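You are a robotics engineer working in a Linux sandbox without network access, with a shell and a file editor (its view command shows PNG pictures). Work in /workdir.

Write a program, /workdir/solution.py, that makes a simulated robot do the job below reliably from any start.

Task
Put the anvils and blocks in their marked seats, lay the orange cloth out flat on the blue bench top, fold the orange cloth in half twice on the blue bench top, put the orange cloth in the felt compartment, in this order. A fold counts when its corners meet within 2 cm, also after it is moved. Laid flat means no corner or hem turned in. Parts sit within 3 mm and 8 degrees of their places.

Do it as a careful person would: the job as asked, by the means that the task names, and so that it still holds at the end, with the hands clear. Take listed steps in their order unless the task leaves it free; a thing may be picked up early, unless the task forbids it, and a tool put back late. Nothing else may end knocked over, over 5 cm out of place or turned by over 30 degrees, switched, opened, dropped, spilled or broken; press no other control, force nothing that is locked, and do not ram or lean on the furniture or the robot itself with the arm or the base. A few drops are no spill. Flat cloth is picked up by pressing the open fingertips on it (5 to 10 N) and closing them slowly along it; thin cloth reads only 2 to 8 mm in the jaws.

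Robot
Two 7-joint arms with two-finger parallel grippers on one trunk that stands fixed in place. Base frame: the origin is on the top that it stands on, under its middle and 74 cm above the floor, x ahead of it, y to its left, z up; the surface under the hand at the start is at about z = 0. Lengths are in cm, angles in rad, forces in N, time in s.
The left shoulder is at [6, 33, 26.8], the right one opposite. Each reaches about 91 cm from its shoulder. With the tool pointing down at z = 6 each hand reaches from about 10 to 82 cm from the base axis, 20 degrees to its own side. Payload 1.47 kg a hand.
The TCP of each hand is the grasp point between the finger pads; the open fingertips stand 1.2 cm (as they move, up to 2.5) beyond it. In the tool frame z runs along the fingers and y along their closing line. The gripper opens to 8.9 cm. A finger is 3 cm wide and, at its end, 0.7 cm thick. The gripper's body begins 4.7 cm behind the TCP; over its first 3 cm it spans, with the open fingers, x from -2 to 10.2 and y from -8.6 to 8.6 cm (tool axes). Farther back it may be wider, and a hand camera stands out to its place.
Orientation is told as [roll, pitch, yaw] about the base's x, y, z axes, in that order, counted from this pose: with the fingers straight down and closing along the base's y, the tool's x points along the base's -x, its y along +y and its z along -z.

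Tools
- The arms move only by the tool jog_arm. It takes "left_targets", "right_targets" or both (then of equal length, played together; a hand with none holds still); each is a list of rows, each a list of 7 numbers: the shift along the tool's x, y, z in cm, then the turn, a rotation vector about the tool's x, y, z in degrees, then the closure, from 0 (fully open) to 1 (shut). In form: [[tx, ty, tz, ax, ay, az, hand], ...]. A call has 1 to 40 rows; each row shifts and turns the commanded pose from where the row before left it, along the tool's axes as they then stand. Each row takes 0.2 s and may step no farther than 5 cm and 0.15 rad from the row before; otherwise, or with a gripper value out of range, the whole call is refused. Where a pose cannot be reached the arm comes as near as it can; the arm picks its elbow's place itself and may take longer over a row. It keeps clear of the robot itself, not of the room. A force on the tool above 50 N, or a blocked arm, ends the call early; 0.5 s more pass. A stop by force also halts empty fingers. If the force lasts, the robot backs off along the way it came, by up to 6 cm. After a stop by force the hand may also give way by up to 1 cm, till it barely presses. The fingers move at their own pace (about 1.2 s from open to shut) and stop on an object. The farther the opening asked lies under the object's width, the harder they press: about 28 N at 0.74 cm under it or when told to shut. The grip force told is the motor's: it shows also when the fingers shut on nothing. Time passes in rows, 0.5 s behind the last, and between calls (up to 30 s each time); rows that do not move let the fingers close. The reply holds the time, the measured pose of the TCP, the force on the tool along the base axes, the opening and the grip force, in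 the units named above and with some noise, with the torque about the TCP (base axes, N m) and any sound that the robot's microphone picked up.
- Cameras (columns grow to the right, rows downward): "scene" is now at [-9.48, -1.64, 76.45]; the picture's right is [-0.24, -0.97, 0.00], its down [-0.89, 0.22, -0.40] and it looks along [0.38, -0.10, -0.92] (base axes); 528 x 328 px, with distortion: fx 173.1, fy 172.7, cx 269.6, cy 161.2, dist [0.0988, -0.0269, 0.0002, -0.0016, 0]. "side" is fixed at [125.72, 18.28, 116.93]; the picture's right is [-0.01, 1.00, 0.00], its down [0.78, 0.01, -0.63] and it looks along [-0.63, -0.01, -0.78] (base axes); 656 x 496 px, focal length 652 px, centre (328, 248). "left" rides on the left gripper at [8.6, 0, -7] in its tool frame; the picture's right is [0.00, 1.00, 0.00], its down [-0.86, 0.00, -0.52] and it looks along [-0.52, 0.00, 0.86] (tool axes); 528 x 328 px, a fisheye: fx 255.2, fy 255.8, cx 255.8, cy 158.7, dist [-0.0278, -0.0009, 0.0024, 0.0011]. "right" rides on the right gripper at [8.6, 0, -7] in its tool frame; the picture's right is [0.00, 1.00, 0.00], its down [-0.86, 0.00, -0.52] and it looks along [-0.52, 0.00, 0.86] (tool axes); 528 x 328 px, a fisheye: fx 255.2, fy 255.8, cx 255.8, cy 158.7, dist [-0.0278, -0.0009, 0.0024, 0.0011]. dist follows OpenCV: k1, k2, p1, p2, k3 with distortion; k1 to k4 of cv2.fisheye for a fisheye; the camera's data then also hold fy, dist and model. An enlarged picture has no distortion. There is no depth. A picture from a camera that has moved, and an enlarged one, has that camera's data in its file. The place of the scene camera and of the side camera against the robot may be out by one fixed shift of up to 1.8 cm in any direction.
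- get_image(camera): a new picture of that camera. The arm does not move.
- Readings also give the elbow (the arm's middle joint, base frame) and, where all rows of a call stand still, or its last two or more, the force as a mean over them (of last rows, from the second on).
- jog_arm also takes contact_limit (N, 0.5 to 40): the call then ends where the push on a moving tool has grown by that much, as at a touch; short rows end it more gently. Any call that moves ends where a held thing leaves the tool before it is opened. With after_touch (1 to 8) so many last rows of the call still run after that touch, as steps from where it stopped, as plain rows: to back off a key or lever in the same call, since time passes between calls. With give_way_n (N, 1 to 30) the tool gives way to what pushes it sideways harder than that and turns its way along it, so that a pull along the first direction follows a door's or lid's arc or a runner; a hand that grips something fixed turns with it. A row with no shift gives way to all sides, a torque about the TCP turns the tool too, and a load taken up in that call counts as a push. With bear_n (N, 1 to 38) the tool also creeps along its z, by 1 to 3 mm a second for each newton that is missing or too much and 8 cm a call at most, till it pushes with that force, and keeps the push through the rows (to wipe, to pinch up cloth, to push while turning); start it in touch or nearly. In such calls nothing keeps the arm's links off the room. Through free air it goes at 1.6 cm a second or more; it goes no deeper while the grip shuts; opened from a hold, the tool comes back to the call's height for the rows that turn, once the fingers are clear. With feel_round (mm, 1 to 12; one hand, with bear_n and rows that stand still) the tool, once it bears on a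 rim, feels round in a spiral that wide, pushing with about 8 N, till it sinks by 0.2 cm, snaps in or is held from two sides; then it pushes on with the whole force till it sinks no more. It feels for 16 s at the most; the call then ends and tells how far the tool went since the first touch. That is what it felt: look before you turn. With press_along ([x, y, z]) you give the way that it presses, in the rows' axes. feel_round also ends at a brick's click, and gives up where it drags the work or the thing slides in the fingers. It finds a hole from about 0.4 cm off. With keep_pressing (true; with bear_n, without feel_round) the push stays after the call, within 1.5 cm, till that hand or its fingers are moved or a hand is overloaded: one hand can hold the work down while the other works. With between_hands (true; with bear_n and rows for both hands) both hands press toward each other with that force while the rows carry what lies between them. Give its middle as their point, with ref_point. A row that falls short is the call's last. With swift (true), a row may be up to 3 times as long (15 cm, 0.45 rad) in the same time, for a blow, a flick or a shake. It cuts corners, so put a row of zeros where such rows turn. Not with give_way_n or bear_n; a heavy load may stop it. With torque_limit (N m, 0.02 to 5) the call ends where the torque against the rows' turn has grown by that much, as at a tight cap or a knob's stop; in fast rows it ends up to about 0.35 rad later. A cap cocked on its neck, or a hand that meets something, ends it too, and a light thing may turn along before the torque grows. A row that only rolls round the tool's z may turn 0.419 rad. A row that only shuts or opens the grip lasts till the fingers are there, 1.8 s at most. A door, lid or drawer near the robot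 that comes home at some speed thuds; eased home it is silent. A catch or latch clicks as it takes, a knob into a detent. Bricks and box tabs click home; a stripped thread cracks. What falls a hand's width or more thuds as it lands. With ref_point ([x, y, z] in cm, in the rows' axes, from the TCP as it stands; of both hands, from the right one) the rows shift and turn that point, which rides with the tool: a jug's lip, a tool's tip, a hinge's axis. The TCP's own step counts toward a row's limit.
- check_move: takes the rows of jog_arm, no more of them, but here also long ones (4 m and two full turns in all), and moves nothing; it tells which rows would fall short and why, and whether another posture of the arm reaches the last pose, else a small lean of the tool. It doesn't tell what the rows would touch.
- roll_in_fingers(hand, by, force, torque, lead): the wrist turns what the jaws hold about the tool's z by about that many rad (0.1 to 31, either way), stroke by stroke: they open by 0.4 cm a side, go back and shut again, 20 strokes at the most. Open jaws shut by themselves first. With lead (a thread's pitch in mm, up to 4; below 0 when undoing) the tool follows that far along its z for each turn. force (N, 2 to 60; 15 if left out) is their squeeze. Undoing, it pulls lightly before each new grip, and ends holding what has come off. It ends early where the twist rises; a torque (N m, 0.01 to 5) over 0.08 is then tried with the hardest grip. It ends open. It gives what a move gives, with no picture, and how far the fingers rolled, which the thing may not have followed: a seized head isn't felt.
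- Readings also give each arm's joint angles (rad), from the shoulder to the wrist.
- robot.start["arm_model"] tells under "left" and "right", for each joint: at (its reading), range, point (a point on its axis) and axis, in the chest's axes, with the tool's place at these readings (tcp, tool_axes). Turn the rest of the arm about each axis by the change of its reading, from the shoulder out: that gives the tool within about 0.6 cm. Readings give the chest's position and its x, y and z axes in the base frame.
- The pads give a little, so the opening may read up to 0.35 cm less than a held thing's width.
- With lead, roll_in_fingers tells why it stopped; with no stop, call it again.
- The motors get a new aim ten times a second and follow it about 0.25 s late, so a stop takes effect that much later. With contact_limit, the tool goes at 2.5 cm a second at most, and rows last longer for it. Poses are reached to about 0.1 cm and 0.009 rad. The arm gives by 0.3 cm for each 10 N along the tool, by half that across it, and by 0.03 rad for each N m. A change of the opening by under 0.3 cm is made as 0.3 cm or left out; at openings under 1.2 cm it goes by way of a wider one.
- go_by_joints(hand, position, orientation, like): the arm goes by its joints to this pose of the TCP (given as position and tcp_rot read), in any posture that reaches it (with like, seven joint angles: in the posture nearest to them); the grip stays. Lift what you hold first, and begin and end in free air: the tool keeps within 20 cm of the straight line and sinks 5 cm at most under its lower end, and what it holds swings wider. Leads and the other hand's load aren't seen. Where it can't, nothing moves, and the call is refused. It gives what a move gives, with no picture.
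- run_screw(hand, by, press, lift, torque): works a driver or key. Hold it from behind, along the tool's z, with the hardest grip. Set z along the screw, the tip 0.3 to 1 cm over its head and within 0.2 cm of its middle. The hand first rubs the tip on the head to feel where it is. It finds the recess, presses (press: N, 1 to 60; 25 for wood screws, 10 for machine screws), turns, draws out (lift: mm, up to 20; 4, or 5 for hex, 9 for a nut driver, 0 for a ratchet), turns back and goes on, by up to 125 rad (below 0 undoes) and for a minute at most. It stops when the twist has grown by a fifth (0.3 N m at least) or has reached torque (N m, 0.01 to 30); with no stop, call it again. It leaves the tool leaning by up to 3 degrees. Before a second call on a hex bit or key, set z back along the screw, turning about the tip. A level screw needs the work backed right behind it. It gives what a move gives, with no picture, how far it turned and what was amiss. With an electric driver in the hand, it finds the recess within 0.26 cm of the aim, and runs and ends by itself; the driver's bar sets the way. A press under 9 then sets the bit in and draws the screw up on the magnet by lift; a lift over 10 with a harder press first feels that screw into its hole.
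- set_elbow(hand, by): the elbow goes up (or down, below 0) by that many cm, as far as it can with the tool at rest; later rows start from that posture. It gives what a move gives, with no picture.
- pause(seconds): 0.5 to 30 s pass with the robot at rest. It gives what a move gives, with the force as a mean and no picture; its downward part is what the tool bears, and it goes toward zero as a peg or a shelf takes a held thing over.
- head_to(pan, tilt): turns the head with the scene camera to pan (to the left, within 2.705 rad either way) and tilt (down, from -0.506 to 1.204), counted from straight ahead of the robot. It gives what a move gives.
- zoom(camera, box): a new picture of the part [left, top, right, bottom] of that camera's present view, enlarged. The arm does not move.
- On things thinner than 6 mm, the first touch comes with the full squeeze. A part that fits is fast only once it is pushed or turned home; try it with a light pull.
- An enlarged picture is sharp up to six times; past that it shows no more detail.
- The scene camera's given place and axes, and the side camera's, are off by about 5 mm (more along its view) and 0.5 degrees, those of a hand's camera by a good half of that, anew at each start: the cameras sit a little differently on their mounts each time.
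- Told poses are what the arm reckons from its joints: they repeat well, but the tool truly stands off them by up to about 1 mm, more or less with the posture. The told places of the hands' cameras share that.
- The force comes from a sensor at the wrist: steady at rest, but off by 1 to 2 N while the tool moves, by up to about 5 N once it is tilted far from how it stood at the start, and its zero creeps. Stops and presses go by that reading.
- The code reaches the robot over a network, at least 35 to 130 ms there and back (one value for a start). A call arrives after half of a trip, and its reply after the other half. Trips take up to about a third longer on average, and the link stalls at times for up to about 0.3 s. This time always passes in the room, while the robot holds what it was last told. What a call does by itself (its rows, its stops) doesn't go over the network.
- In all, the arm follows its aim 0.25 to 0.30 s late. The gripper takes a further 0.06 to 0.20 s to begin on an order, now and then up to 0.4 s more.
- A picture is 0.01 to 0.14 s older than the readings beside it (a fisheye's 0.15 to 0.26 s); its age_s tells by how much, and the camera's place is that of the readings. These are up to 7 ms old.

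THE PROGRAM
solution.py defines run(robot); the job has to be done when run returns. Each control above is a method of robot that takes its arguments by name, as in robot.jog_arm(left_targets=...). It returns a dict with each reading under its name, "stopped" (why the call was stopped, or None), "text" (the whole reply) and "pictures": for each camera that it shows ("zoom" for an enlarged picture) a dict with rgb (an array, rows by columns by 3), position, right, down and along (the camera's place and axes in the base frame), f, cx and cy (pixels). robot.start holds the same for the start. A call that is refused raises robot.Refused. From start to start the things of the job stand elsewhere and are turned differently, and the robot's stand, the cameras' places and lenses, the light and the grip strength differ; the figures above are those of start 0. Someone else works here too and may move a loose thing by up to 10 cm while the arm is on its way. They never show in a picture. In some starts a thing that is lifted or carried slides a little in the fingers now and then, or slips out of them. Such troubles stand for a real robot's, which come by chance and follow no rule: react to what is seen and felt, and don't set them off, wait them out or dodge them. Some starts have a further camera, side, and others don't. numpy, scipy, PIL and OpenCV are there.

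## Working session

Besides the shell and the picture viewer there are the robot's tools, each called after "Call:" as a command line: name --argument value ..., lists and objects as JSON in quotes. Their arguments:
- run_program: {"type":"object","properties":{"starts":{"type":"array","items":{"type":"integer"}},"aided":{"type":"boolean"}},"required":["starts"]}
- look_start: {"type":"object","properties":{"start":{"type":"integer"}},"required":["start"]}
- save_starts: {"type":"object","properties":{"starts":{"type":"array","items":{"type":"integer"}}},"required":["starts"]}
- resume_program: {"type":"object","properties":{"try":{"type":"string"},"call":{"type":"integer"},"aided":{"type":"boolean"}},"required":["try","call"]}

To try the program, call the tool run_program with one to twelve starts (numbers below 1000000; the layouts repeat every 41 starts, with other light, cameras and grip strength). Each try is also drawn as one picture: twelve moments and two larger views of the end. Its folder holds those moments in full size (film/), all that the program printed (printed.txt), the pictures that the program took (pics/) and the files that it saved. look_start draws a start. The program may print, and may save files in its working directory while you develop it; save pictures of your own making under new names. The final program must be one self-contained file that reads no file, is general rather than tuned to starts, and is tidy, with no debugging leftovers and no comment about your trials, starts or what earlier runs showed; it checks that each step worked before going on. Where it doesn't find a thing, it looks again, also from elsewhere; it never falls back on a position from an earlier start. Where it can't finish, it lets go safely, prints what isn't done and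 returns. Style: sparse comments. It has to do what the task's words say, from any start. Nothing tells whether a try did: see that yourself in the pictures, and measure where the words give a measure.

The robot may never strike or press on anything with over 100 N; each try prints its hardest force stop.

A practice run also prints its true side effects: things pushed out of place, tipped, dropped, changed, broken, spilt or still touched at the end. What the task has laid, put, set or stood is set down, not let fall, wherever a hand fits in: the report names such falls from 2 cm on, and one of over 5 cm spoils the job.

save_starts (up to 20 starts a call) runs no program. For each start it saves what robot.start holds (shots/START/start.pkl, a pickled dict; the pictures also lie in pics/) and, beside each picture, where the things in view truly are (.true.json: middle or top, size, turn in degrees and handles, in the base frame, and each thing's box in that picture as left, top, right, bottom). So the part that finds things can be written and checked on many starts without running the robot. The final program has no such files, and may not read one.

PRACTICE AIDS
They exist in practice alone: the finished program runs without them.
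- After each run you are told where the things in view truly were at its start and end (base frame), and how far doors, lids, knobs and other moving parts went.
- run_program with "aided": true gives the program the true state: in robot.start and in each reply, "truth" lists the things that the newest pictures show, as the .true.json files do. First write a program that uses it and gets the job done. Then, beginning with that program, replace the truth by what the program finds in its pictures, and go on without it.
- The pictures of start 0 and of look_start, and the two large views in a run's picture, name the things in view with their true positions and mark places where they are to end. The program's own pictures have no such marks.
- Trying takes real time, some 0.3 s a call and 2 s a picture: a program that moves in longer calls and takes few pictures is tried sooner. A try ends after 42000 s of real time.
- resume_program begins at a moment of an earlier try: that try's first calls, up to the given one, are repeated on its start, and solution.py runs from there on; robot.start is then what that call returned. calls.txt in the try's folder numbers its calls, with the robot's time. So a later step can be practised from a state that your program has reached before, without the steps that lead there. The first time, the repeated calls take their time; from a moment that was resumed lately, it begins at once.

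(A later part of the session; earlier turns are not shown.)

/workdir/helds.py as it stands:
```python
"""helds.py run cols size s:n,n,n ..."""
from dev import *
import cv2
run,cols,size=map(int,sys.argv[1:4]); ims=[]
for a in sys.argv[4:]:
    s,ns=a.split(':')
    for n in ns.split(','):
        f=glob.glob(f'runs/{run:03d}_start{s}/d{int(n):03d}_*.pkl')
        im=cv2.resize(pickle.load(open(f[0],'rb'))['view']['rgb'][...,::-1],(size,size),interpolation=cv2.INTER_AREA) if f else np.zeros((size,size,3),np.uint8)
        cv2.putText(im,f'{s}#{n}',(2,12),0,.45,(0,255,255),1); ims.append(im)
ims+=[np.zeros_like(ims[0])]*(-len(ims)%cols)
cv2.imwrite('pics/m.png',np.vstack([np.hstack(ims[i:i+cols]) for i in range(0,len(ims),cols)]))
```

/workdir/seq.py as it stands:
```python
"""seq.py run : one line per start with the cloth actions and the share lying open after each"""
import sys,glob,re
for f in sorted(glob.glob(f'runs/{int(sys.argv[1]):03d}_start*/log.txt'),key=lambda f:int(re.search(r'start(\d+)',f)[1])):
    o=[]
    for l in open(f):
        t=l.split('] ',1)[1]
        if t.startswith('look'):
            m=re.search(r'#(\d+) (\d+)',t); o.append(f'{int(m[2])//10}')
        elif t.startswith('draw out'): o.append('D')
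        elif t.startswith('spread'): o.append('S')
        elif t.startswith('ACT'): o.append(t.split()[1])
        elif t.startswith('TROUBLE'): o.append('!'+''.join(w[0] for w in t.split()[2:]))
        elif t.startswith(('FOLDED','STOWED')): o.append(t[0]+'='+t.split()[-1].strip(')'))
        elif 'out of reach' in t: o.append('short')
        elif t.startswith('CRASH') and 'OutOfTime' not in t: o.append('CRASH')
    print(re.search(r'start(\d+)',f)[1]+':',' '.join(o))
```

Call:
run_program --starts '[3,4,5,6,7,8,9,10,11,12,13,22]' --aided true

```text
start 3: the program ran to its end; ended at 379 s after 147 calls; force stops 0; side effects: anvil cloth is still touched; picture: runs/025_start3/film.png
truly, at the start (base frame, cm): flat anvil middle [47.2, -7.6, 3.2], turned 45.0 degrees; vee anvil middle [39.2, -14.1, 3.4], turned 114.0 degrees; steel hardness block middle [32.4, -26.0, 1.8], turned -83.0 degrees; brass hardness block middle [46.1, -15.9, 1.5], turned 129.0 degrees; orange cloth middle [57.9, 18.9, 2.3], its own corners [[50.8, 20.7, 1.8], [59.0, 27.8, 0.1], [56.1, 25.2, 0.2], [58.7, 9.3, 0.1]], 22% lying open; blue bench top top [31.8, 15.6, 0.0], turned 45.0 degrees; felt compartment top [25.6, 0.5, 1.8], turned 45.0 degrees; anvil case middle [27.6, -1.5, 2.7], turned 45.0 degrees; anvil case work board middle [30.0, -3.9, 1.7], turned 45.0 degrees
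truly, at the end (base frame, cm): flat anvil middle [47.2, -7.6, 3.2], turned 45.0 degrees; vee anvil middle [39.2, -14.1, 3.4], turned 114.0 degrees; steel hardness block middle [32.4, -26.0, 1.8], turned -83.0 degrees; brass hardness block middle [46.1, -15.9, 1.5], turned 129.0 degrees; orange cloth middle [62.5, 13.4, 25.7], its own corners [[52.7, -0.6, 30.8], [61.2, 17.8, 10.3], [70.3, 24.4, 28.8], [58.2, 8.1, 20.0]], 18% lying open; blue bench top top [31.8, 15.6, 0.0], turned 45.0 degrees; felt compartment top [25.6, 0.5, 1.8], turned 45.0 degrees; anvil case middle [27.6, -1.5, 2.7], turned 45.0 degrees; anvil case work board middle [30.0, -3.9, 1.7], turned 45.0 degrees

start 4: the program ran to its end; ended at 369 s after 146 calls; force stops 0; side effects: anvil cloth is still touched; picture: runs/025_start4/film.png
truly, at the start (base frame, cm): flat anvil middle [50.9, -7.6, 3.0], turned -77.0 degrees; vee anvil middle [44.5, -19.8, 1.6], turned -113.0 degrees; steel hardness block middle [33.4, -21.4, 2.1], turned 45.0 degrees; brass hardness block middle [42.6, -12.2, 2.1], turned 45.0 degrees; orange cloth middle [56.9, 26.0, 2.1], its own corners [[48.4, 23.3, 2.2], [57.3, 35.3, 0.1], [56.0, 30.0, 5.5], [56.2, 16.0, 0.1]], 27% lying open; blue bench top top [31.8, 15.6, 0.0], turned 45.0 degrees; felt compartment top [25.6, 0.5, 1.8], turned 45.0 degrees; anvil case middle [27.6, -1.5, 2.7], turned 45.0 degrees; anvil case work board middle [30.1, -3.9, 1.7], turned 45.0 degrees
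truly, at the end (base frame, cm): flat anvil middle [50.9, -7.6, 3.0], turned -77.0 degrees; vee anvil middle [44.5, -19.8, 1.6], turned -113.0 degrees; steel hardness block middle [33.4, -21.4, 2.1], turned 45.0 degrees; brass hardness block middle [42.6, -12.2, 2.1], turned 45.0 degrees; orange cloth middle [52.5, 20.0, 0.7], its own corners [[31.2, 19.2, 0.1], [53.1, 41.5, 0.1], [71.9, 22.9, 1.3], [51.7, 1.4, 1.9]], 85% lying open; blue bench top top [31.8, 15.6, 0.0], turned 45.0 degrees; felt compartment top [25.6, 0.5, 1.8], turned 45.0 degrees; anvil case work board middle [30.1, -3.9, 1.7], turned 45.0 degrees; anvil case middle [27.6, -1.5, 2.7], turned 45.0 degrees

start 5: the program ran to its end; ended at 380 s after 151 calls; force stops 0; side effects: anvil cloth is still touched; picture: runs/025_start5/film.png
truly, at the start (base frame, cm): flat anvil middle [47.2, -7.6, 3.2], turned 45.0 degrees; vee anvil middle [40.1, -18.7, 3.4], turned -152.0 degrees; steel hardness block middle [31.9, -23.0, 2.1], turned -180.0 degrees; brass hardness block middle [44.9, -14.2, 2.1], turned 3.0 degrees; orange cloth middle [59.3, 20.1, 2.1], its own corners [[52.5, 24.6, 1.6], [64.7, 26.7, 0.1], [60.0, 28.7, 1.7], [55.9, 11.0, 0.1]], 23% lying open; blue bench top top [31.8, 15.6, 0.0], turned 45.0 degrees; felt compartment top [25.6, 0.5, 1.8], turned 45.0 degrees; anvil case middle [27.6, -1.5, 2.7], turned 45.0 degrees; anvil case work board middle [30.1, -3.9, 1.7], turned 45.0 degrees
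truly, at the end (base frame, cm): flat anvil middle [47.2, -7.6, 3.2], turned 45.0 degrees; vee anvil middle [40.1, -18.7, 3.4], turned -152.0 degrees; steel hardness block middle [31.9, -23.0, 2.1], turned -180.0 degrees; brass hardness block middle [44.9, -14.2, 2.1], turned 3.0 degrees; orange cloth middle [50.7, 22.3, 0.1], its own corners [[30.1, 21.3, 0.2], [50.5, 0.9, 0.1], [73.1, 22.4, 0.0], [50.7, 44.1, 0.1]], 97% lying open; blue bench top top [31.8, 15.6, 0.0], turned 45.0 degrees; felt compartment top [25.6, 0.5, 1.8], turned 45.0 degrees; anvil case middle [27.6, -1.5, 2.7], turned 45.0 degrees; anvil case work board middle [30.1, -3.9, 1.7], turned 45.0 degrees

start 6: the program ran to its end; ended at 363 s after 158 calls; force stops 0; side effects: none; picture: runs/025_start6/film.png
truly, at the start (base frame, cm): flat anvil middle [48.7, -9.9, 3.0], turned 65.0 degrees; vee anvil middle [38.0, -16.8, 3.5], turned 45.0 degrees; steel hardness block middle [33.4, -21.4, 2.1], turned 45.0 degrees; brass hardness block middle [42.6, -12.2, 2.1], turned 45.0 degrees; orange cloth middle [61.1, 23.1, 2.3], its own corners [[53.0, 24.2, 3.0], [61.9, 31.8, 2.1], [61.1, 28.2, 5.4], [57.2, 14.4, 0.1]], 22% lying open; blue bench top top [31.8, 15.6, 0.0], turned 45.0 degrees; felt compartment top [25.6, 0.5, 1.8], turned 45.0 degrees; anvil case middle [27.6, -1.5, 2.7], turned 45.0 degrees; anvil case work board middle [30.0, -3.9, 1.7], turned 45.0 degrees
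truly, at the end (base frame, cm): flat anvil middle [48.7, -9.9, 3.0], turned 65.0 degrees; vee anvil middle [38.0, -16.8, 3.5], turned 45.0 degrees; steel hardness block middle [33.4, -21.4, 2.1], turned 45.0 degrees; brass hardness block middle [42.6, -12.2, 2.1], turned 45.0 degrees; orange cloth middle [51.3, 23.1, 0.3], its own corners [[68.4, 26.9, 0.1], [44.4, 7.8, 0.1], [42.5, 8.3, 0.2], [66.4, 27.5, 0.2]], 50% lying open; blue bench top top [31.8, 15.6, 0.0], turned 45.0 degrees; felt compartment top [25.6, 0.5, 1.8], turned 45.0 degrees; anvil case middle [27.6, -1.5, 2.7], turned 45.0 degrees; anvil case work board middle [30.0, -3.9, 1.7], turned 45.0 degrees

start 7: the program ran to its end; ended at 351 s after 140 calls; force stops 0; side effects: anvil cloth is still touched; picture: runs/025_start7/film.png
truly, at the start (base frame, cm): flat anvil middle [51.6, -9.6, 1.8], turned 12.0 degrees; vee anvil middle [39.2, -20.1, 3.4], turned -50.0 degrees; steel hardness block middle [33.4, -21.4, 2.1], turned 45.0 degrees; brass hardness block middle [44.7, -12.7, 2.1], turned -130.0 degrees; orange cloth middle [65.9, 21.5, 2.2], its own corners [[58.5, 21.8, 0.7], [69.7, 29.6, 2.3], [66.0, 25.4, 5.8], [64.1, 7.4, 0.1]], 26% lying open; blue bench top top [31.8, 15.6, 0.0], turned 45.0 degrees; felt compartment top [25.6, 0.5, 1.8], turned 45.0 degrees; anvil case middle [27.6, -1.5, 2.7], turned 45.0 degrees; anvil case work board middle [30.0, -3.9, 1.7], turned 45.0 degrees
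truly, at the end (base frame, cm): flat anvil middle [51.6, -9.6, 1.8], turned 12.0 degrees; vee anvil middle [39.2, -20.1, 3.4], turned -50.0 degrees; steel hardness block middle [33.4, -21.4, 2.1], turned 45.0 degrees; brass hardness block middle [44.7, -12.7, 2.1], turned -130.0 degrees; orange cloth middle [39.4, 38.0, 22.9], its own corners [[46.1, 41.2, 8.5], [32.2, 28.8, 6.5], [29.5, 25.3, 31.3], [46.4, 41.8, 30.9]], 10% lying open; blue bench top top [31.8, 15.6, 0.0], turned 45.0 degrees; felt compartment top [25.6, 0.5, 1.8], turned 45.0 degrees

start 8: the program ran to its end; ended at 359 s after 139 calls; force stops 0; side effects: anvil cloth is still touched; picture: runs/025_start8/film.png
truly, at the start (base frame, cm): flat anvil middle [50.6, -8.1, 3.0], turned 69.0 degrees; vee anvil middle [38.0, -16.8, 3.5], turned 45.0 degrees; steel hardness block middle [30.5, -24.4, 1.7], turned -112.0 degrees; brass hardness block middle [43.6, -14.5, 2.1], turned -137.0 degrees; orange cloth middle [56.1, 30.2, 2.4], its own corners [[49.0, 32.2, 2.2], [59.1, 38.1, 0.1], [52.4, 35.8, 4.3], [55.2, 21.1, 0.1]], 23% lying open; blue bench top top [31.8, 15.6, 0.0], turned 45.0 degrees; felt compartment top [25.6, 0.5, 1.8], turned 45.0 degrees; anvil case middle [27.6, -1.5, 2.7], turned 45.0 degrees; anvil case work board middle [30.1, -3.9, 1.7], turned 45.0 degrees
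truly, at the end (base frame, cm): flat anvil middle [50.6, -8.1, 3.0], turned 69.0 degrees; vee anvil middle [38.0, -16.8, 3.5], turned 45.0 degrees; steel hardness block middle [30.5, -24.4, 1.7], turned -112.0 degrees; brass hardness block middle [43.6, -14.5, 2.1], turned -137.0 degrees; orange cloth middle [50.1, 22.8, 0.1], its own corners [[28.1, 22.8, 0.3], [49.9, 44.5, 0.1], [72.4, 23.3, 0.0], [50.2, 2.6, 1.8]], 98% lying open; blue bench top top [31.8, 15.6, 0.0], turned 45.0 degrees; felt compartment top [25.6, 0.5, 1.8], turned 45.0 degrees; anvil case middle [27.6, -1.5, 2.7], turned 45.0 degrees; anvil case work board middle [30.1, -3.9, 1.7], turned 45.0 degrees

start 9: the program ran to its end; ended at 382 s after 153 calls; force stops 0; side effects: anvil cloth is still touched; picture: runs/025_start9/film.png
truly, at the start (base frame, cm): flat anvil middle [47.2, -7.6, 3.2], turned 45.0 degrees; vee anvil middle [42.9, -19.4, 1.6], turned -46.0 degrees; steel hardness block middle [33.2, -25.2, 2.1], turned -26.0 degrees; brass hardness block middle [42.6, -12.2, 2.1], turned 45.0 degrees; orange cloth middle [55.4, 29.2, 2.2], its own corners [[46.9, 30.1, 2.0], [58.6, 36.9, 0.1], [52.4, 35.7, 3.9], [54.2, 19.8, 0.1]], 22% lying open; blue bench top top [31.8, 15.6, 0.0], turned 45.0 degrees; felt compartment top [25.6, 0.5, 1.8], turned 45.0 degrees; anvil case middle [27.6, -1.5, 2.7], turned 45.0 degrees; anvil case work board middle [30.1, -3.9, 1.7], turned 45.0 degrees
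truly, at the end (base frame, cm): flat anvil middle [47.2, -7.6, 3.2], turned 45.0 degrees; vee anvil middle [42.9, -19.4, 1.6], turned -46.0 degrees; steel hardness block middle [33.2, -25.2, 2.1], turned -26.0 degrees; brass hardness block middle [42.6, -12.2, 2.1], turned 45.0 degrees; orange cloth middle [47.6, 22.4, 0.4], its own corners [[45.6, 1.1, 0.2], [30.3, 21.5, 0.6], [51.6, 41.7, 0.1], [69.2, 21.3, 0.3]], 88% lying open; blue bench top top [31.8, 15.6, 0.0], turned 45.0 degrees; felt compartment top [25.6, 0.5, 1.8], turned 45.0 degrees; anvil case middle [27.6, -1.5, 2.7], turned 45.0 degrees; anvil case work board middle [30.1, -3.9, 1.7], turned 45.0 degrees

start 10: the program ran to its end; ended at 361 s after 145 calls; force stops 0; side effects: anvil cloth is still touched; picture: runs/025_start10/film.png
truly, at the start (base frame, cm): flat anvil middle [47.2, -7.6, 3.2], turned 45.0 degrees; vee anvil middle [40.6, -18.2, 3.4], turned 143.0 degrees; steel hardness block middle [32.0, -26.2, 1.5], turned 47.0 degrees; brass hardness block middle [45.4, -15.4, 1.8], turned 29.0 degrees; orange cloth middle [55.9, 24.8, 2.2], its own corners [[47.8, 23.5, 0.1], [57.9, 31.6, 0.1], [52.6, 31.5, 2.1], [54.5, 14.3, 0.1]], 21% lying open; blue bench top top [31.8, 15.6, 0.0], turned 45.0 degrees; felt compartment top [25.6, 0.5, 1.8], turned 45.0 degrees; anvil case middle [27.6, -1.5, 2.7], turned 45.0 degrees; anvil case work board middle [30.1, -3.9, 1.7], turned 45.0 degrees
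truly, at the end (base frame, cm): flat anvil middle [47.2, -7.6, 3.2], turned 45.0 degrees; vee anvil middle [40.6, -18.2, 3.4], turned 143.0 degrees; steel hardness block middle [32.0, -26.2, 1.5], turned 47.0 degrees; brass hardness block middle [45.4, -15.4, 1.8], turned 29.0 degrees; orange cloth middle [47.3, 27.0, 0.5], its own corners [[61.2, 26.0, 0.3], [56.7, 32.0, 0.8], [50.0, 11.6, 0.1], [32.6, 16.3, 1.4]], 46% lying open; blue bench top top [31.8, 15.6, 0.0], turned 45.0 degrees; felt compartment top [25.6, 0.5, 1.8], turned 45.0 degrees; anvil case middle [27.6, -1.5, 2.7], turned 45.0 degrees; anvil case work board middle [30.1, -3.9, 1.7], turned 45.0 degrees

start 11: the program ran to its end; ended at 370 s after 153 calls; force stops 1, the hardest at 58 N; side effects: anvil cloth is still touched; picture: runs/025_start11/film.png
truly, at the start (base frame, cm): flat anvil middle [47.2, -7.6, 3.2], turned 45.0 degrees; vee anvil middle [25.0, -19.0, 2.1], turned 46.0 degrees; steel hardness block middle [34.1, -26.8, 1.6], turned -56.0 degrees; brass hardness block middle [42.6, -12.2, 2.1], turned 45.0 degrees; orange cloth middle [55.3, 19.8, 2.1], its own corners [[47.7, 21.7, 3.1], [60.5, 26.1, 0.1], [53.1, 27.3, 4.0], [47.5, 13.1, 0.1]], 21% lying open; blue bench top top [31.8, 15.6, 0.0], turned 45.0 degrees; felt compartment top [25.6, 0.5, 1.8], turned 45.0 degrees; anvil case middle [27.6, -1.5, 2.7], turned 45.0 degrees; anvil case work board middle [30.1, -3.9, 1.7], turned 45.0 degrees
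truly, at the end (base frame, cm): flat anvil middle [46.2, -8.3, 3.2], turned 48.0 degrees; vee anvil middle [24.3, -20.0, 2.1], turned 36.0 degrees; steel hardness block middle [34.3, -28.1, 1.6], turned -48.0 degrees; brass hardness block middle [41.8, -13.1, 2.1], turned 48.0 degrees; orange cloth middle [61.6, 9.6, 24.6], its own corners [[63.5, 12.6, 8.4], [60.5, 1.2, 24.6], [58.0, 4.0, 14.3], [68.6, 18.7, 31.2]], 12% lying open; blue bench top top [31.8, 15.6, 0.0], turned 45.0 degrees; felt compartment top [24.4, -1.3, 1.8], turned 48.0 degrees; anvil case middle [26.5, -3.2, 2.7], turned 48.0 degrees; anvil case work board middle [29.0, -5.4, 1.7], turned 48.0 degrees

start 12: the program ran to its end; ended at 414 s after 164 calls; force stops 0; side effects: anvil cloth is still touched; picture: runs/025_start12/film.png
truly, at the start (base frame, cm): flat anvil middle [28.5, -27.4, 3.0], turned -52.0 degrees; vee anvil middle [34.4, -20.3, 3.5], turned 45.0 degrees; steel hardness block middle [21.4, -23.5, 1.5], turned 54.0 degrees; brass hardness block middle [39.0, -15.7, 2.1], turned 45.0 degrees; orange cloth middle [53.1, 18.0, 2.2], its own corners [[44.2, 19.4, 1.6], [53.3, 24.5, 2.2], [49.7, 24.7, 4.2], [51.7, 8.6, 0.1]], 23% lying open; blue bench top top [28.3, 12.0, 0.0], turned 45.0 degrees; felt compartment top [22.1, -3.0, 1.8], turned 45.0 degrees; anvil case middle [24.1, -5.0, 2.7], turned 45.0 degrees; anvil case work board middle [26.5, -7.4, 1.7], turned 45.0 degrees
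truly, at the end (base frame, cm): flat anvil middle [28.5, -27.4, 3.0], turned -52.0 degrees; vee anvil middle [34.4, -20.3, 3.5], turned 45.0 degrees; steel hardness block middle [21.4, -23.5, 1.5], turned 54.0 degrees; brass hardness block middle [39.0, -15.7, 2.1], turned 45.0 degrees; orange cloth middle [51.2, 20.8, 0.3], its own corners [[32.0, 20.6, 0.0], [55.1, 1.7, 0.0], [72.7, 23.1, 0.1], [49.2, 41.4, 0.8]], 88% lying open; blue bench top top [28.3, 12.0, 0.0], turned 45.0 degrees; felt compartment top [22.1, -3.0, 1.8], turned 45.0 degrees; anvil case middle [24.1, -5.0, 2.7], turned 45.0 degrees; anvil case work board middle [26.5, -7.4, 1.7], turned 45.0 degrees

start 13: the program ran to its end; ended at 393 s after 151 calls; force stops 0; side effects: none; picture: runs/025_start13/film.png
truly, at the start (base frame, cm): flat anvil middle [52.7, -8.3, 1.8], turned -35.0 degrees; vee anvil middle [37.6, -21.6, 3.3], turned -105.0 degrees; steel hardness block middle [30.8, -25.4, 1.6], turned -67.0 degrees; brass hardness block middle [44.5, -13.4, 2.1], turned 139.0 degrees; orange cloth middle [53.4, 25.9, 2.2], its own corners [[46.0, 26.8, 1.1], [56.4, 34.9, 1.1], [52.7, 29.6, 6.4], [51.9, 15.5, 0.1]], 24% lying open; blue bench top top [31.8, 15.6, 0.0], turned 45.0 degrees; felt compartment top [25.6, 0.5, 1.8], turned 45.0 degrees; anvil case middle [27.6, -1.5, 2.7], turned 45.0 degrees; anvil case work board middle [30.1, -3.9, 1.7], turned 45.0 degrees
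truly, at the end (base frame, cm): flat anvil middle [52.7, -8.3, 1.8], turned -35.0 degrees; vee anvil middle [37.6, -21.6, 3.3], turned -105.0 degrees; steel hardness block middle [30.8, -25.4, 1.6], turned -67.0 degrees; brass hardness block middle [44.5, -13.4, 2.1], turned 139.0 degrees; orange cloth middle [50.3, 22.8, 0.1], its own corners [[50.0, 1.0, 0.1], [28.5, 22.9, 0.1], [50.2, 45.0, 0.1], [72.5, 22.8, 0.1]], 98% lying open; blue bench top top [31.8, 15.6, 0.0], turned 45.0 degrees; felt compartment top [25.6, 0.5, 1.8], turned 45.0 degrees; anvil case middle [27.6, -1.5, 2.7], turned 45.0 degrees; anvil case work board middle [30.1, -3.9, 1.7], turned 45.0 degrees

start 22: the program ran to its end; ended at 351 s after 143 calls; force stops 0; side effects: anvil cloth is still touched; picture: runs/025_start22/film.png
truly, at the start (base frame, cm): flat anvil middle [45.7, -16.2, 1.6], turned 62.0 degrees; vee anvil middle [30.9, -23.8, 3.5], turned 45.0 degrees; steel hardness block middle [26.2, -29.5, 2.1], turned 12.0 degrees; brass hardness block middle [38.8, -20.4, 2.1], turned 39.0 degrees; orange cloth middle [51.7, 15.5, 2.2], its own corners [[44.2, 17.2, 0.4], [56.2, 23.8, 1.3], [50.1, 22.5, 4.5], [49.0, 7.4, 0.1]], 23% lying open; blue bench top top [24.7, 8.5, 0.0], turned 45.0 degrees; felt compartment top [18.6, -6.5, 1.8], turned 45.0 degrees; anvil case middle [20.6, -8.6, 2.7], turned 45.0 degrees; anvil case work board middle [23.0, -11.0, 1.7], turned 45.0 degrees
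truly, at the end (base frame, cm): flat anvil middle [45.7, -16.2, 1.6], turned 62.0 degrees; vee anvil middle [30.9, -23.8, 3.5], turned 45.0 degrees; steel hardness block middle [26.2, -29.5, 2.1], turned 12.0 degrees; brass hardness block middle [38.8, -20.4, 2.1], turned 39.0 degrees; orange cloth middle [46.2, 22.8, 0.8], its own corners [[33.4, 18.7, 0.5], [39.4, 3.5, 0.1], [66.9, 18.5, 0.1], [52.6, 41.3, 0.8]], 76% lying open; blue bench top top [24.7, 8.5, 0.0], turned 45.0 degrees; felt compartment top [18.6, -6.5, 1.8], turned 45.0 degrees; anvil case middle [20.6, -8.6, 2.7], turned 45.0 degrees; anvil case work board middle [23.0, -11.0, 1.7], turned 45.0 degrees
```

```bash
cd /workdir; python seq.py 25; cat looks.py
```

```text
3: 21 D 29 D !fdnctc 28 D 51 R- 87 H+ 93 He 96 f1 47 F=0.9 f2 23 F=20.24 !cldnle 23 D 38 R- 39 D 28 R+ short
4: 25 D 31 D 40 R- 62 R+ 71 R+ 75 H- 93 f1 49 F=4.49 f2 !cfewnls 27 D 27 D 39 R- short
5: 22 D 37 R+e 46 D 35 R- 52 R+ 94 He 97 He 96 He 91 He 97 He 97 He 97 He 96 D short
6: 21 D 32 R+ 94 f1 46 F=1.57 f2 22 F=14.87 st 24 F=16.97 S=16.97 DONE 27 D 43 R- 43 R+ 49 R- 93 He 95 He 97 f1 short
7: 23 D 35 R+ 39 R- 42 R+ 40 D 32 R- 27 R+ 33 D 27 R- 32 R+ 38 R- short
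8: 21 D 31 R- 47 R+ 57 R- 74 He 94 He 98 He 97 He 97 He 97 He 97 He 97 D short
9: 20 D 42 R- 50 R+ 66 D 49 R- 61 R+ 78 He 78 H- !fdnctc 75 H- 93 He 93 He 92 He 95 He short
10: 20 D 35 R+ 35 D !cdnsitf 17 D 31 R- 67 R+e 97 f1 48 F=1.73 f2 21 F=6.99 st 22 F=8.2 S=8.2 DONE 24 D 47 R+e short
11: 18 D 35 R- 72 R+ 87 H+ 88 He 91 He !fdngdttb 94 He 98 f1 48 F=0.81 f2 !cdnsitf 31 D 42 R- 50 R+ short
12: 22 D 39 R- 63 R+ 74 He 73 He !fdnctc 71 R- 93 f1 !fdnctc 94 f1 !fdnctc 94 He 95 f1 !fdnctc 95 f1 re re !cdnsitf 33 D 54 R+ 75 H- 94 He short
13: 22 D 43 R- 92 He !fdnctc 94 He 97 f1 !fdnctc 97 f1 !fdnctc 96 He 94 f1 !fdnctc 95 He 96 He 94 He 97 He 97 He 98 He short
22: 22 D 32 R+ !cdnsitf 35 R+ 42 R- 40 R+ 84 H- 93 He 91 He 96 He !cdnsitf 89 He 85 He 82 He short
"""looks.py run size start... : rectified look pictures per start with true corners"""
from dev import *
load_src(globals(),'base','shapes','vision','survey'); exec(DEVSRC)
run,size=int(sys.argv[1]),int(sys.argv[2]); rows=[]
N=1600//size
for a in sys.argv[3:]:
    s,lo=map(int,(a+":0").split(":")[:2])
    row=[]
    for f in sorted(glob.glob(f"runs/{run:03d}_start{s}/d*_look.pkl"))[lo:lo+N]:
        d=unplain(pickle.load(open(f,'rb'))); v=d['view']; case=d['case']
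        T=[t for t in d['truth'] or [] if t['name']=='orange cloth']
        o=d['outline']; c=case.inv()((o.max(0)+o.min(0))/2) if o is not None else FELT
        half=21 if o is not None and norm(o.max(0)-o.min(0))>33 else 14
        g=(pixel_grid([size,size])/size*2-1)*half
        P=case(np.dstack([c[0]+g[...,0],c[1]-g[...,1],0*g[...,0]+c[2]]))
        im=np.ascontiguousarray(sample(v.rgb,v.project(P))[...,::-1])
        for t in T:
            for i,q in enumerate(case.inv()(t['own_corners'])):
                x,y=int(((q[0]-c[0])/half+1)*size/2),int(((c[1]-q[1])/half+1)*size/2)
                cv2.circle(im,(x,y),2,(255,255,255),-1); cv2.putText(im,str(i),(x+3,y-3),0,.35,(255,255,255),1)
        cv2.putText(im,f'{s}#{int(f.split("/")[-1][1:4])} {c[0]:.0f},{c[1]:.0f} h{half}',(2,12),0,.4,(0,255,255),1)
        row.append(im)
    rows.append(row)
n=max(map(len,rows))
cv2.imwrite('pics/m.png',np.vstack([np.hstack(r+[np.zeros((size,size,3),np.uint8)]*(n-len(r))) for r in rows]))
```

```bash
cd /workdir; sed -i "s/elif 'out of reach' in t: o.append('short')/elif 'out of reach' in t and not t.startswith('CRASH'): o.append('short')/" seq.py; python looks.py 25 265 3 3:6 4 4:6 6 10
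```

```text
(no output)
```

View /workdir/pics/m.png

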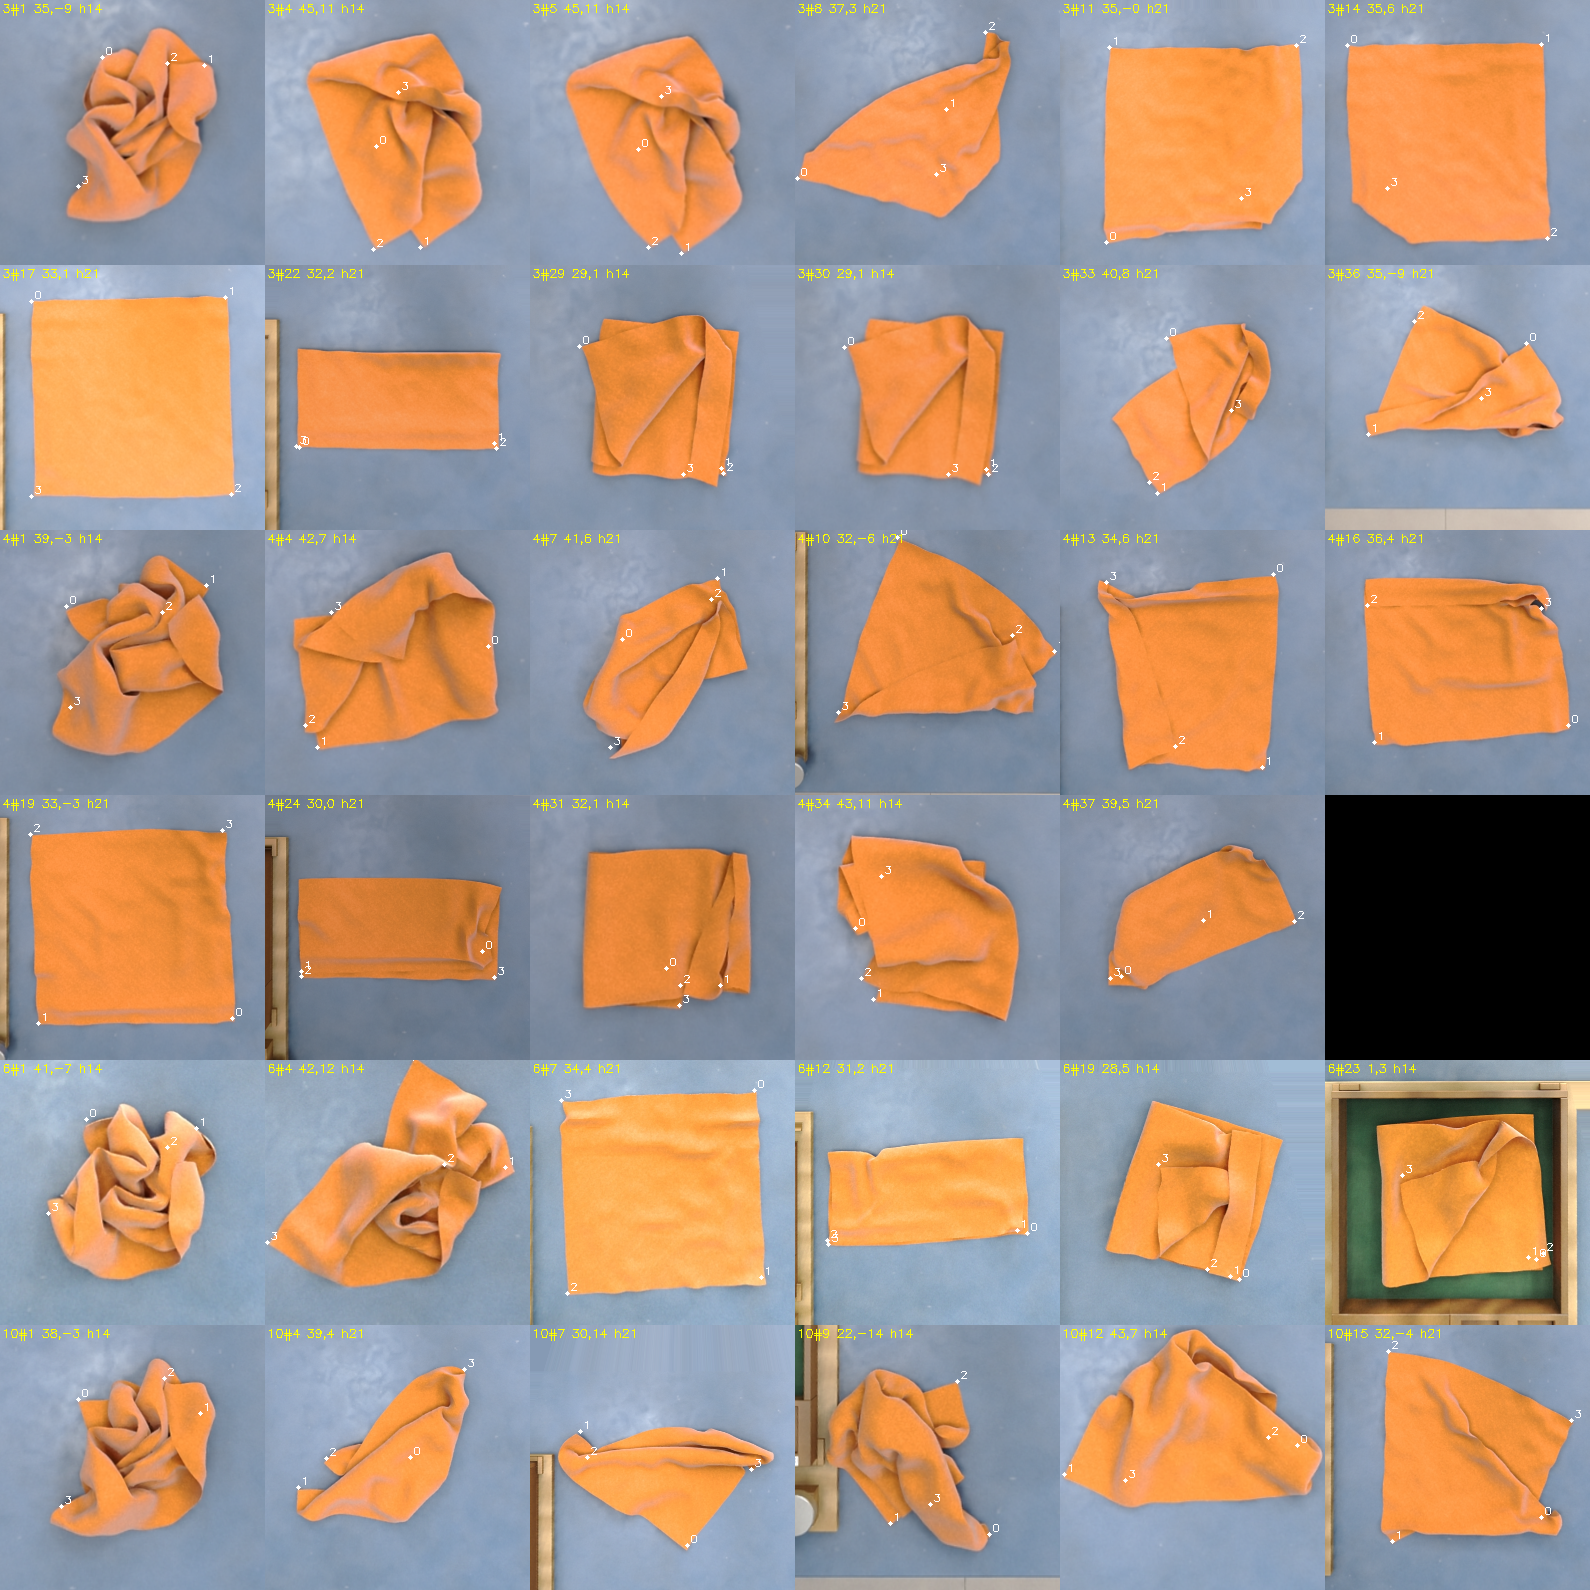

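```bash
cd /workdir; for s in 3 4 6 10 11; do echo "== $s"; awk '/ACT: f2/{p=1} p{print} /FOLDED|TROUBLE/{if(p&&n++>=0)exit}' runs/025_start$s/log.txt | grep -v -e " jog:" -e "down:" | sed 's/np.float64//g' | cut -c1-210; done
```

```text
== 3
[243 2119] ACT: f2
[253 2198] gathered: #23 0.0 [(0.2, (8.8)), (0.2, (7.8))] ([[19.3, -5.4, -0.0], [47.1, -5.1, 0.1], [47.2, -6.0, 0.2], [19.4, -5.5, 0.1]], 2.3, 0.46)
[255 2221] pinched: [0.2, 0.2] [0.0, 0.0]
[258 2273] peek: #24 [0.2, 0.2] ([[12.9, 3.6, 0.1], [31.2, -6.2, 0.1], [31.2, -7.2, 0.2], [10.2, -5.8, 11.8]], 14.6, 0.35)
[258 2277] corner: #25 left [33.83  7.85 -0.  ] 1.70 -1.94 0.58 ([[12.9, 3.6, 0.1], [31.2, -6.2, 0.1], [31.2, -7.2, 0.2], [10.2, -5.8, 11.8]], 14.6, 0.35)
[258 2285] corner: #26 right [31.76 -7.4  -0.  ] -0.38 1.68 0.98 ([[12.9, 3.6, 0.1], [31.2, -6.2, 0.1], [31.2, -7.2, 0.2], [10.2, -5.8, 11.8]], 14.6, 0.35)
[263 2356] peek: #27 [0.2, 0.2] ([[15.1, 5.1, 0.1], [31.2, -6.3, 0.1], [31.2, -7.3, 0.2], [26.5, -6.8, 0.4]], 3.5, 0.25)
[268 2423] hand: #28 ([[20.6, 6.1, 0.1], [35.5, -6.8, 0.1], [35.8, -7.3, 0.3], [31.6, -7.4, 0.4]], 2.9, 0.25) ('ERR', 20.24)
[273 2444] look: #29 234.51 [[15.9, 12.7, 16.1, 13.9], [2.1, 0.5, 0.8, 1.3], [1.8, 1.9, 1.9, 1.7]] ([[20.6, 6.1, 0.1], [35.5, -6.8, 0.1], [35.8, -7.3, 0.3], [31.6, -7.4, 0.4]], 2.9, 0.25)
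[273 2444] FOLDED: ('ERR', 20.24)
== 4
[246 2205] ACT: f2
[256 2287] gathered: #25 0.509908 [(0.3, (7.6)), (0.27, (7.8))] ([[43.7, -3.4, 0.1], [18.7, -6.7, 0.1], [18.4, -7.2, 0.0], [45.6, -7.4, 0.1]], 2.3, 0.46)
[262 2387] gathered: #26 1.0 [(0.99, (7.5)), (0.19, (8.2))] ([[43.7, -3.3, 0.1], [19.7, -6.6, 0.1], [15.2, -6.7, 0.1], [45.6, -7.3, 0.1]], 2.1, 0.46)
[269 2472] gathered: #27 0.0 [(0.27, (7.8)), (0.27, (8.1))] ([[43.6, -3.1, 0.1], [19.8, -6.1, 0.1], [18.6, -6.4, 0.0], [45.4, -7.0, 0.1]], 2.5, 0.43)
[271 2499] pinched: [0.27, 0.27] [0.0, 0.0]
[274 2545] peek: #28 [0.27, 0.27] ([[28.6, -3.1, 0.1], [11.1, -4.7, 12.9], [9.8, -5.3, 12.9], [30.2, -7.2, 0.1]], 15.2, 0.34)
[274 2550] corner: #29 left [32.85  7.65  0.  ] 0.65 -2.11 0.98 ([[28.6, -3.1, 0.1], [11.1, -4.7, 12.9], [9.8, -5.3, 12.9], [30.2, -7.2, 0.1]], 15.2, 0.34)
[274 2555] corner: #30 right [31.51 -7.38  0.  ] -0.69 1.65 1.37 ([[28.6, -3.1, 0.1], [11.1, -4.7, 12.9], [9.8, -5.3, 12.9], [30.2, -7.2, 0.1]], 15.2, 0.34)
[278 2615] TROUBLE: the cloth's free end would not lie straight
== 6
[110 984] ACT: f2
[120 1057] gathered: #13 0.0 [(0.31, (9.1)), (0.21, (8.2))] ([[46.8, -4.4, 0.1], [45.3, -3.9, 0.2], [19.3, -6.0, 0.1], [19.1, -6.4, 0.0]], 1.9, 0.45)
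[121 1082] pinched: [0.31, 0.21] [0.0, 0.0]
[124 1133] peek: #14 [0.31, 0.21] ([[30.8, -4.0, 0.1], [29.3, -3.4, 0.2], [10.9, -5.3, 11.4], [7.6, 5.0, 5.0]], 14.5, 0.34)
[124 1135] corner: #15 left [31.21 11.49  0.  ] -1.04 1.76 0.31 ([[30.8, -4.0, 0.1], [29.3, -3.4, 0.2], [10.9, -5.3, 11.4], [7.6, 5.1, 5.0]], 14.5, 0.34)
[124 1141] corner: #16 right [31.17 -3.92  0.  ] -1.09 -1.84 0.48 ([[30.8, -4.0, 0.1], [29.3, -3.4, 0.2], [10.9, -5.3, 11.4], [7.6, 5.0, 5.0]], 14.5, 0.34)
[129 1203] peek: #17 [0.36, 0.21] ([[29.6, -3.8, 0.1], [28.6, -3.5, 0.2], [25.5, -3.5, 0.1], [18.0, 5.5, 1.6]], 2.7, 0.24)
[133 1253] hand: #18 ([[32.6, -4.0, 0.1], [31.7, -3.7, 0.2], [29.2, -2.9, 0.5], [24.1, 8.1, 1.2]], 2.2, 0.24) ('ERR', 14.87)
[138 1272] look: #19 226.32 [[16.2, 14.1, 15.3, 13.8], [0.3, 0.4, 0.4, 0.2], [1.7, 1.6, 1.7, 1.7]] ([[32.6, -4.0, 0.1], [31.7, -3.7, 0.2], [29.2, -2.9, 0.5], [24.1, 8.1, 1.2]], 2.2, 0.24)
[138 1272] FOLDED: ('ERR', 14.87)
== 10
[239 2180] ACT: f2
[249 2273] gathered: #24 0.47989908 [(0.72, (8.8)), (0.2, (7.1))] ([[21.8, -6.1, 0.1], [21.0, -6.1, 0.1], [49.5, -8.6, 0.1], [48.3, -7.6, 0.2]], 1.8, 0.47)
[256 2372] gathered: #25 0.0 [(0.43, (10.7)), (0.29, (8.3))] ([[23.2, -5.9, 1.1], [22.2, -5.6, 0.1], [49.5, -8.6, 0.1], [48.3, -7.6, 0.2]], 1.7, 0.45)
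[257 2402] pinched: [0.43, 0.29] [0.0, 0.0]
[261 2464] peek: #26 [0.43, 0.29] ([[11.1, -5.3, 13.9], [8.9, -1.7, 7.8], [30.4, -6.3, 0.1], [29.2, -5.4, 0.2]], 14.4, 0.34)
[261 2468] corner: #27 left [32.72  8.87  0.  ] 0.53 -0.79 0.73 ([[11.1, -5.3, 13.9], [8.9, -1.7, 7.8], [30.4, -6.3, 0.1], [29.2, -5.4, 0.2]], 14.4, 0.33)
[261 2476] corner: #28 right [31.92 -6.1   0.  ] -0.27 0.27 1.07 ([[11.1, -5.3, 13.9], [8.9, -1.7, 7.8], [30.4, -6.3, 0.1], [29.2, -5.4, 0.2]], 14.4, 0.33)
[266 2543] peek: #29 [0.43, 0.29] ([[27.6, -5.5, 2.1], [23.4, -2.8, 1.2], [29.6, -5.9, 0.5], [28.7, -5.5, 0.7]], 2.5, 0.23)
[270 2598] hand: #30 ([[32.6, -5.7, 1.9], [28.1, -2.9, 1.5], [33.8, -6.6, 0.1], [33.1, -6.3, 0.4]], 2.1, 0.24) ('ERR', 6.99)
[275 2615] look: #31 219.01 [[16.0, 14.0, 14.7, 13.6], [0.3, 0.4, 0.2, 0.3], [1.7, 1.4, 1.8, 1.7]] ([[32.6, -5.7, 1.9], [28.1, -2.9, 1.5], [33.8, -6.6, 0.1], [33.1, -6.3, 0.4]], 2.1, 0.24)
[275 2615] FOLDED: ('ERR', 6.99)
== 11
[259 2367] ACT: f2
[269 2451] gathered: #28 0.0 [(0.21, (10.4)), (0.73, (8.4))] ([[46.8, -2.8, 0.2], [19.3, -3.6, 0.1], [18.6, -4.2, 0.0], [46.6, -3.4, 0.1]], 1.6, 0.46)
[276 2536] gathered: #29 0.0625 [(0.31, (9.3)), (0.75, (9.2))] ([[46.6, -2.1, 0.2], [20.0, -3.3, 0.1], [18.6, -3.4, 0.1], [46.5, -2.7, 0.1]], 1.9, 0.44)
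[282 2629] gathered: #30 0.0 [(0.31, (10.6)), (0.29, (6.9))] ([[46.6, -2.1, 0.2], [20.3, -2.9, 0.6], [20.3, -2.9, 0.4], [46.5, -2.7, 0.1]], 2.4, 0.43)
[283 2656] pinched: [0.31, 0.29] [0.0, 0.0]
[286 2704] lost: [34.81  8.68 11.96  3.93  0.  ] [0.31, 0.29]
[288 2746] TROUBLE: the cloth did not stay in the fingers
```

```bash
cd /workdir; grep -A3 "283 2656" runs/025_start11/log.txt | cut -c1-420; python helds.py 25 5 318 3:23,24,27,28,22 6:13,14,17,18,12 10:24,25,26,29,30 4:25,26,27,28,31 11:28,29,30,31,27
```

```text
[283 2656] jog: {'left': ([34.76, 19.  ,  3.9 ]), 'right': ([43.67, 10.89,  3.89])}  
[283 2656] pinched: [0.31, 0.29] [0.0, 0.0]
[286 2704] jog: {'left': ([30.6 , 13.01, 14.38]), 'right': ([38.72,  3.81, 15.02])}  time: 286.0 | left_position: [30.6, 13.01, 14.38] | left_tcp_rot: [-0.005, -0.007, -0.789] | left_ft_force: [0.8, -1.1, 0.5] | left_wrist_torque: [-0.05, -0.06, -0.01] | left_width: 0.31 | left_finger_force: 11.5
[286 2704] lost: [34.81  8.68 11.96  3.93  0.  ] [0.31, 0.29]
[288 2746] jog: {'left': ([30.46, 13.06,  5.86]), 'right': ([39.2 ,  4.46,  5.94])} stopped in row 7 (left hand): the force on the tool passed its limit at 58 N (the readings 
```

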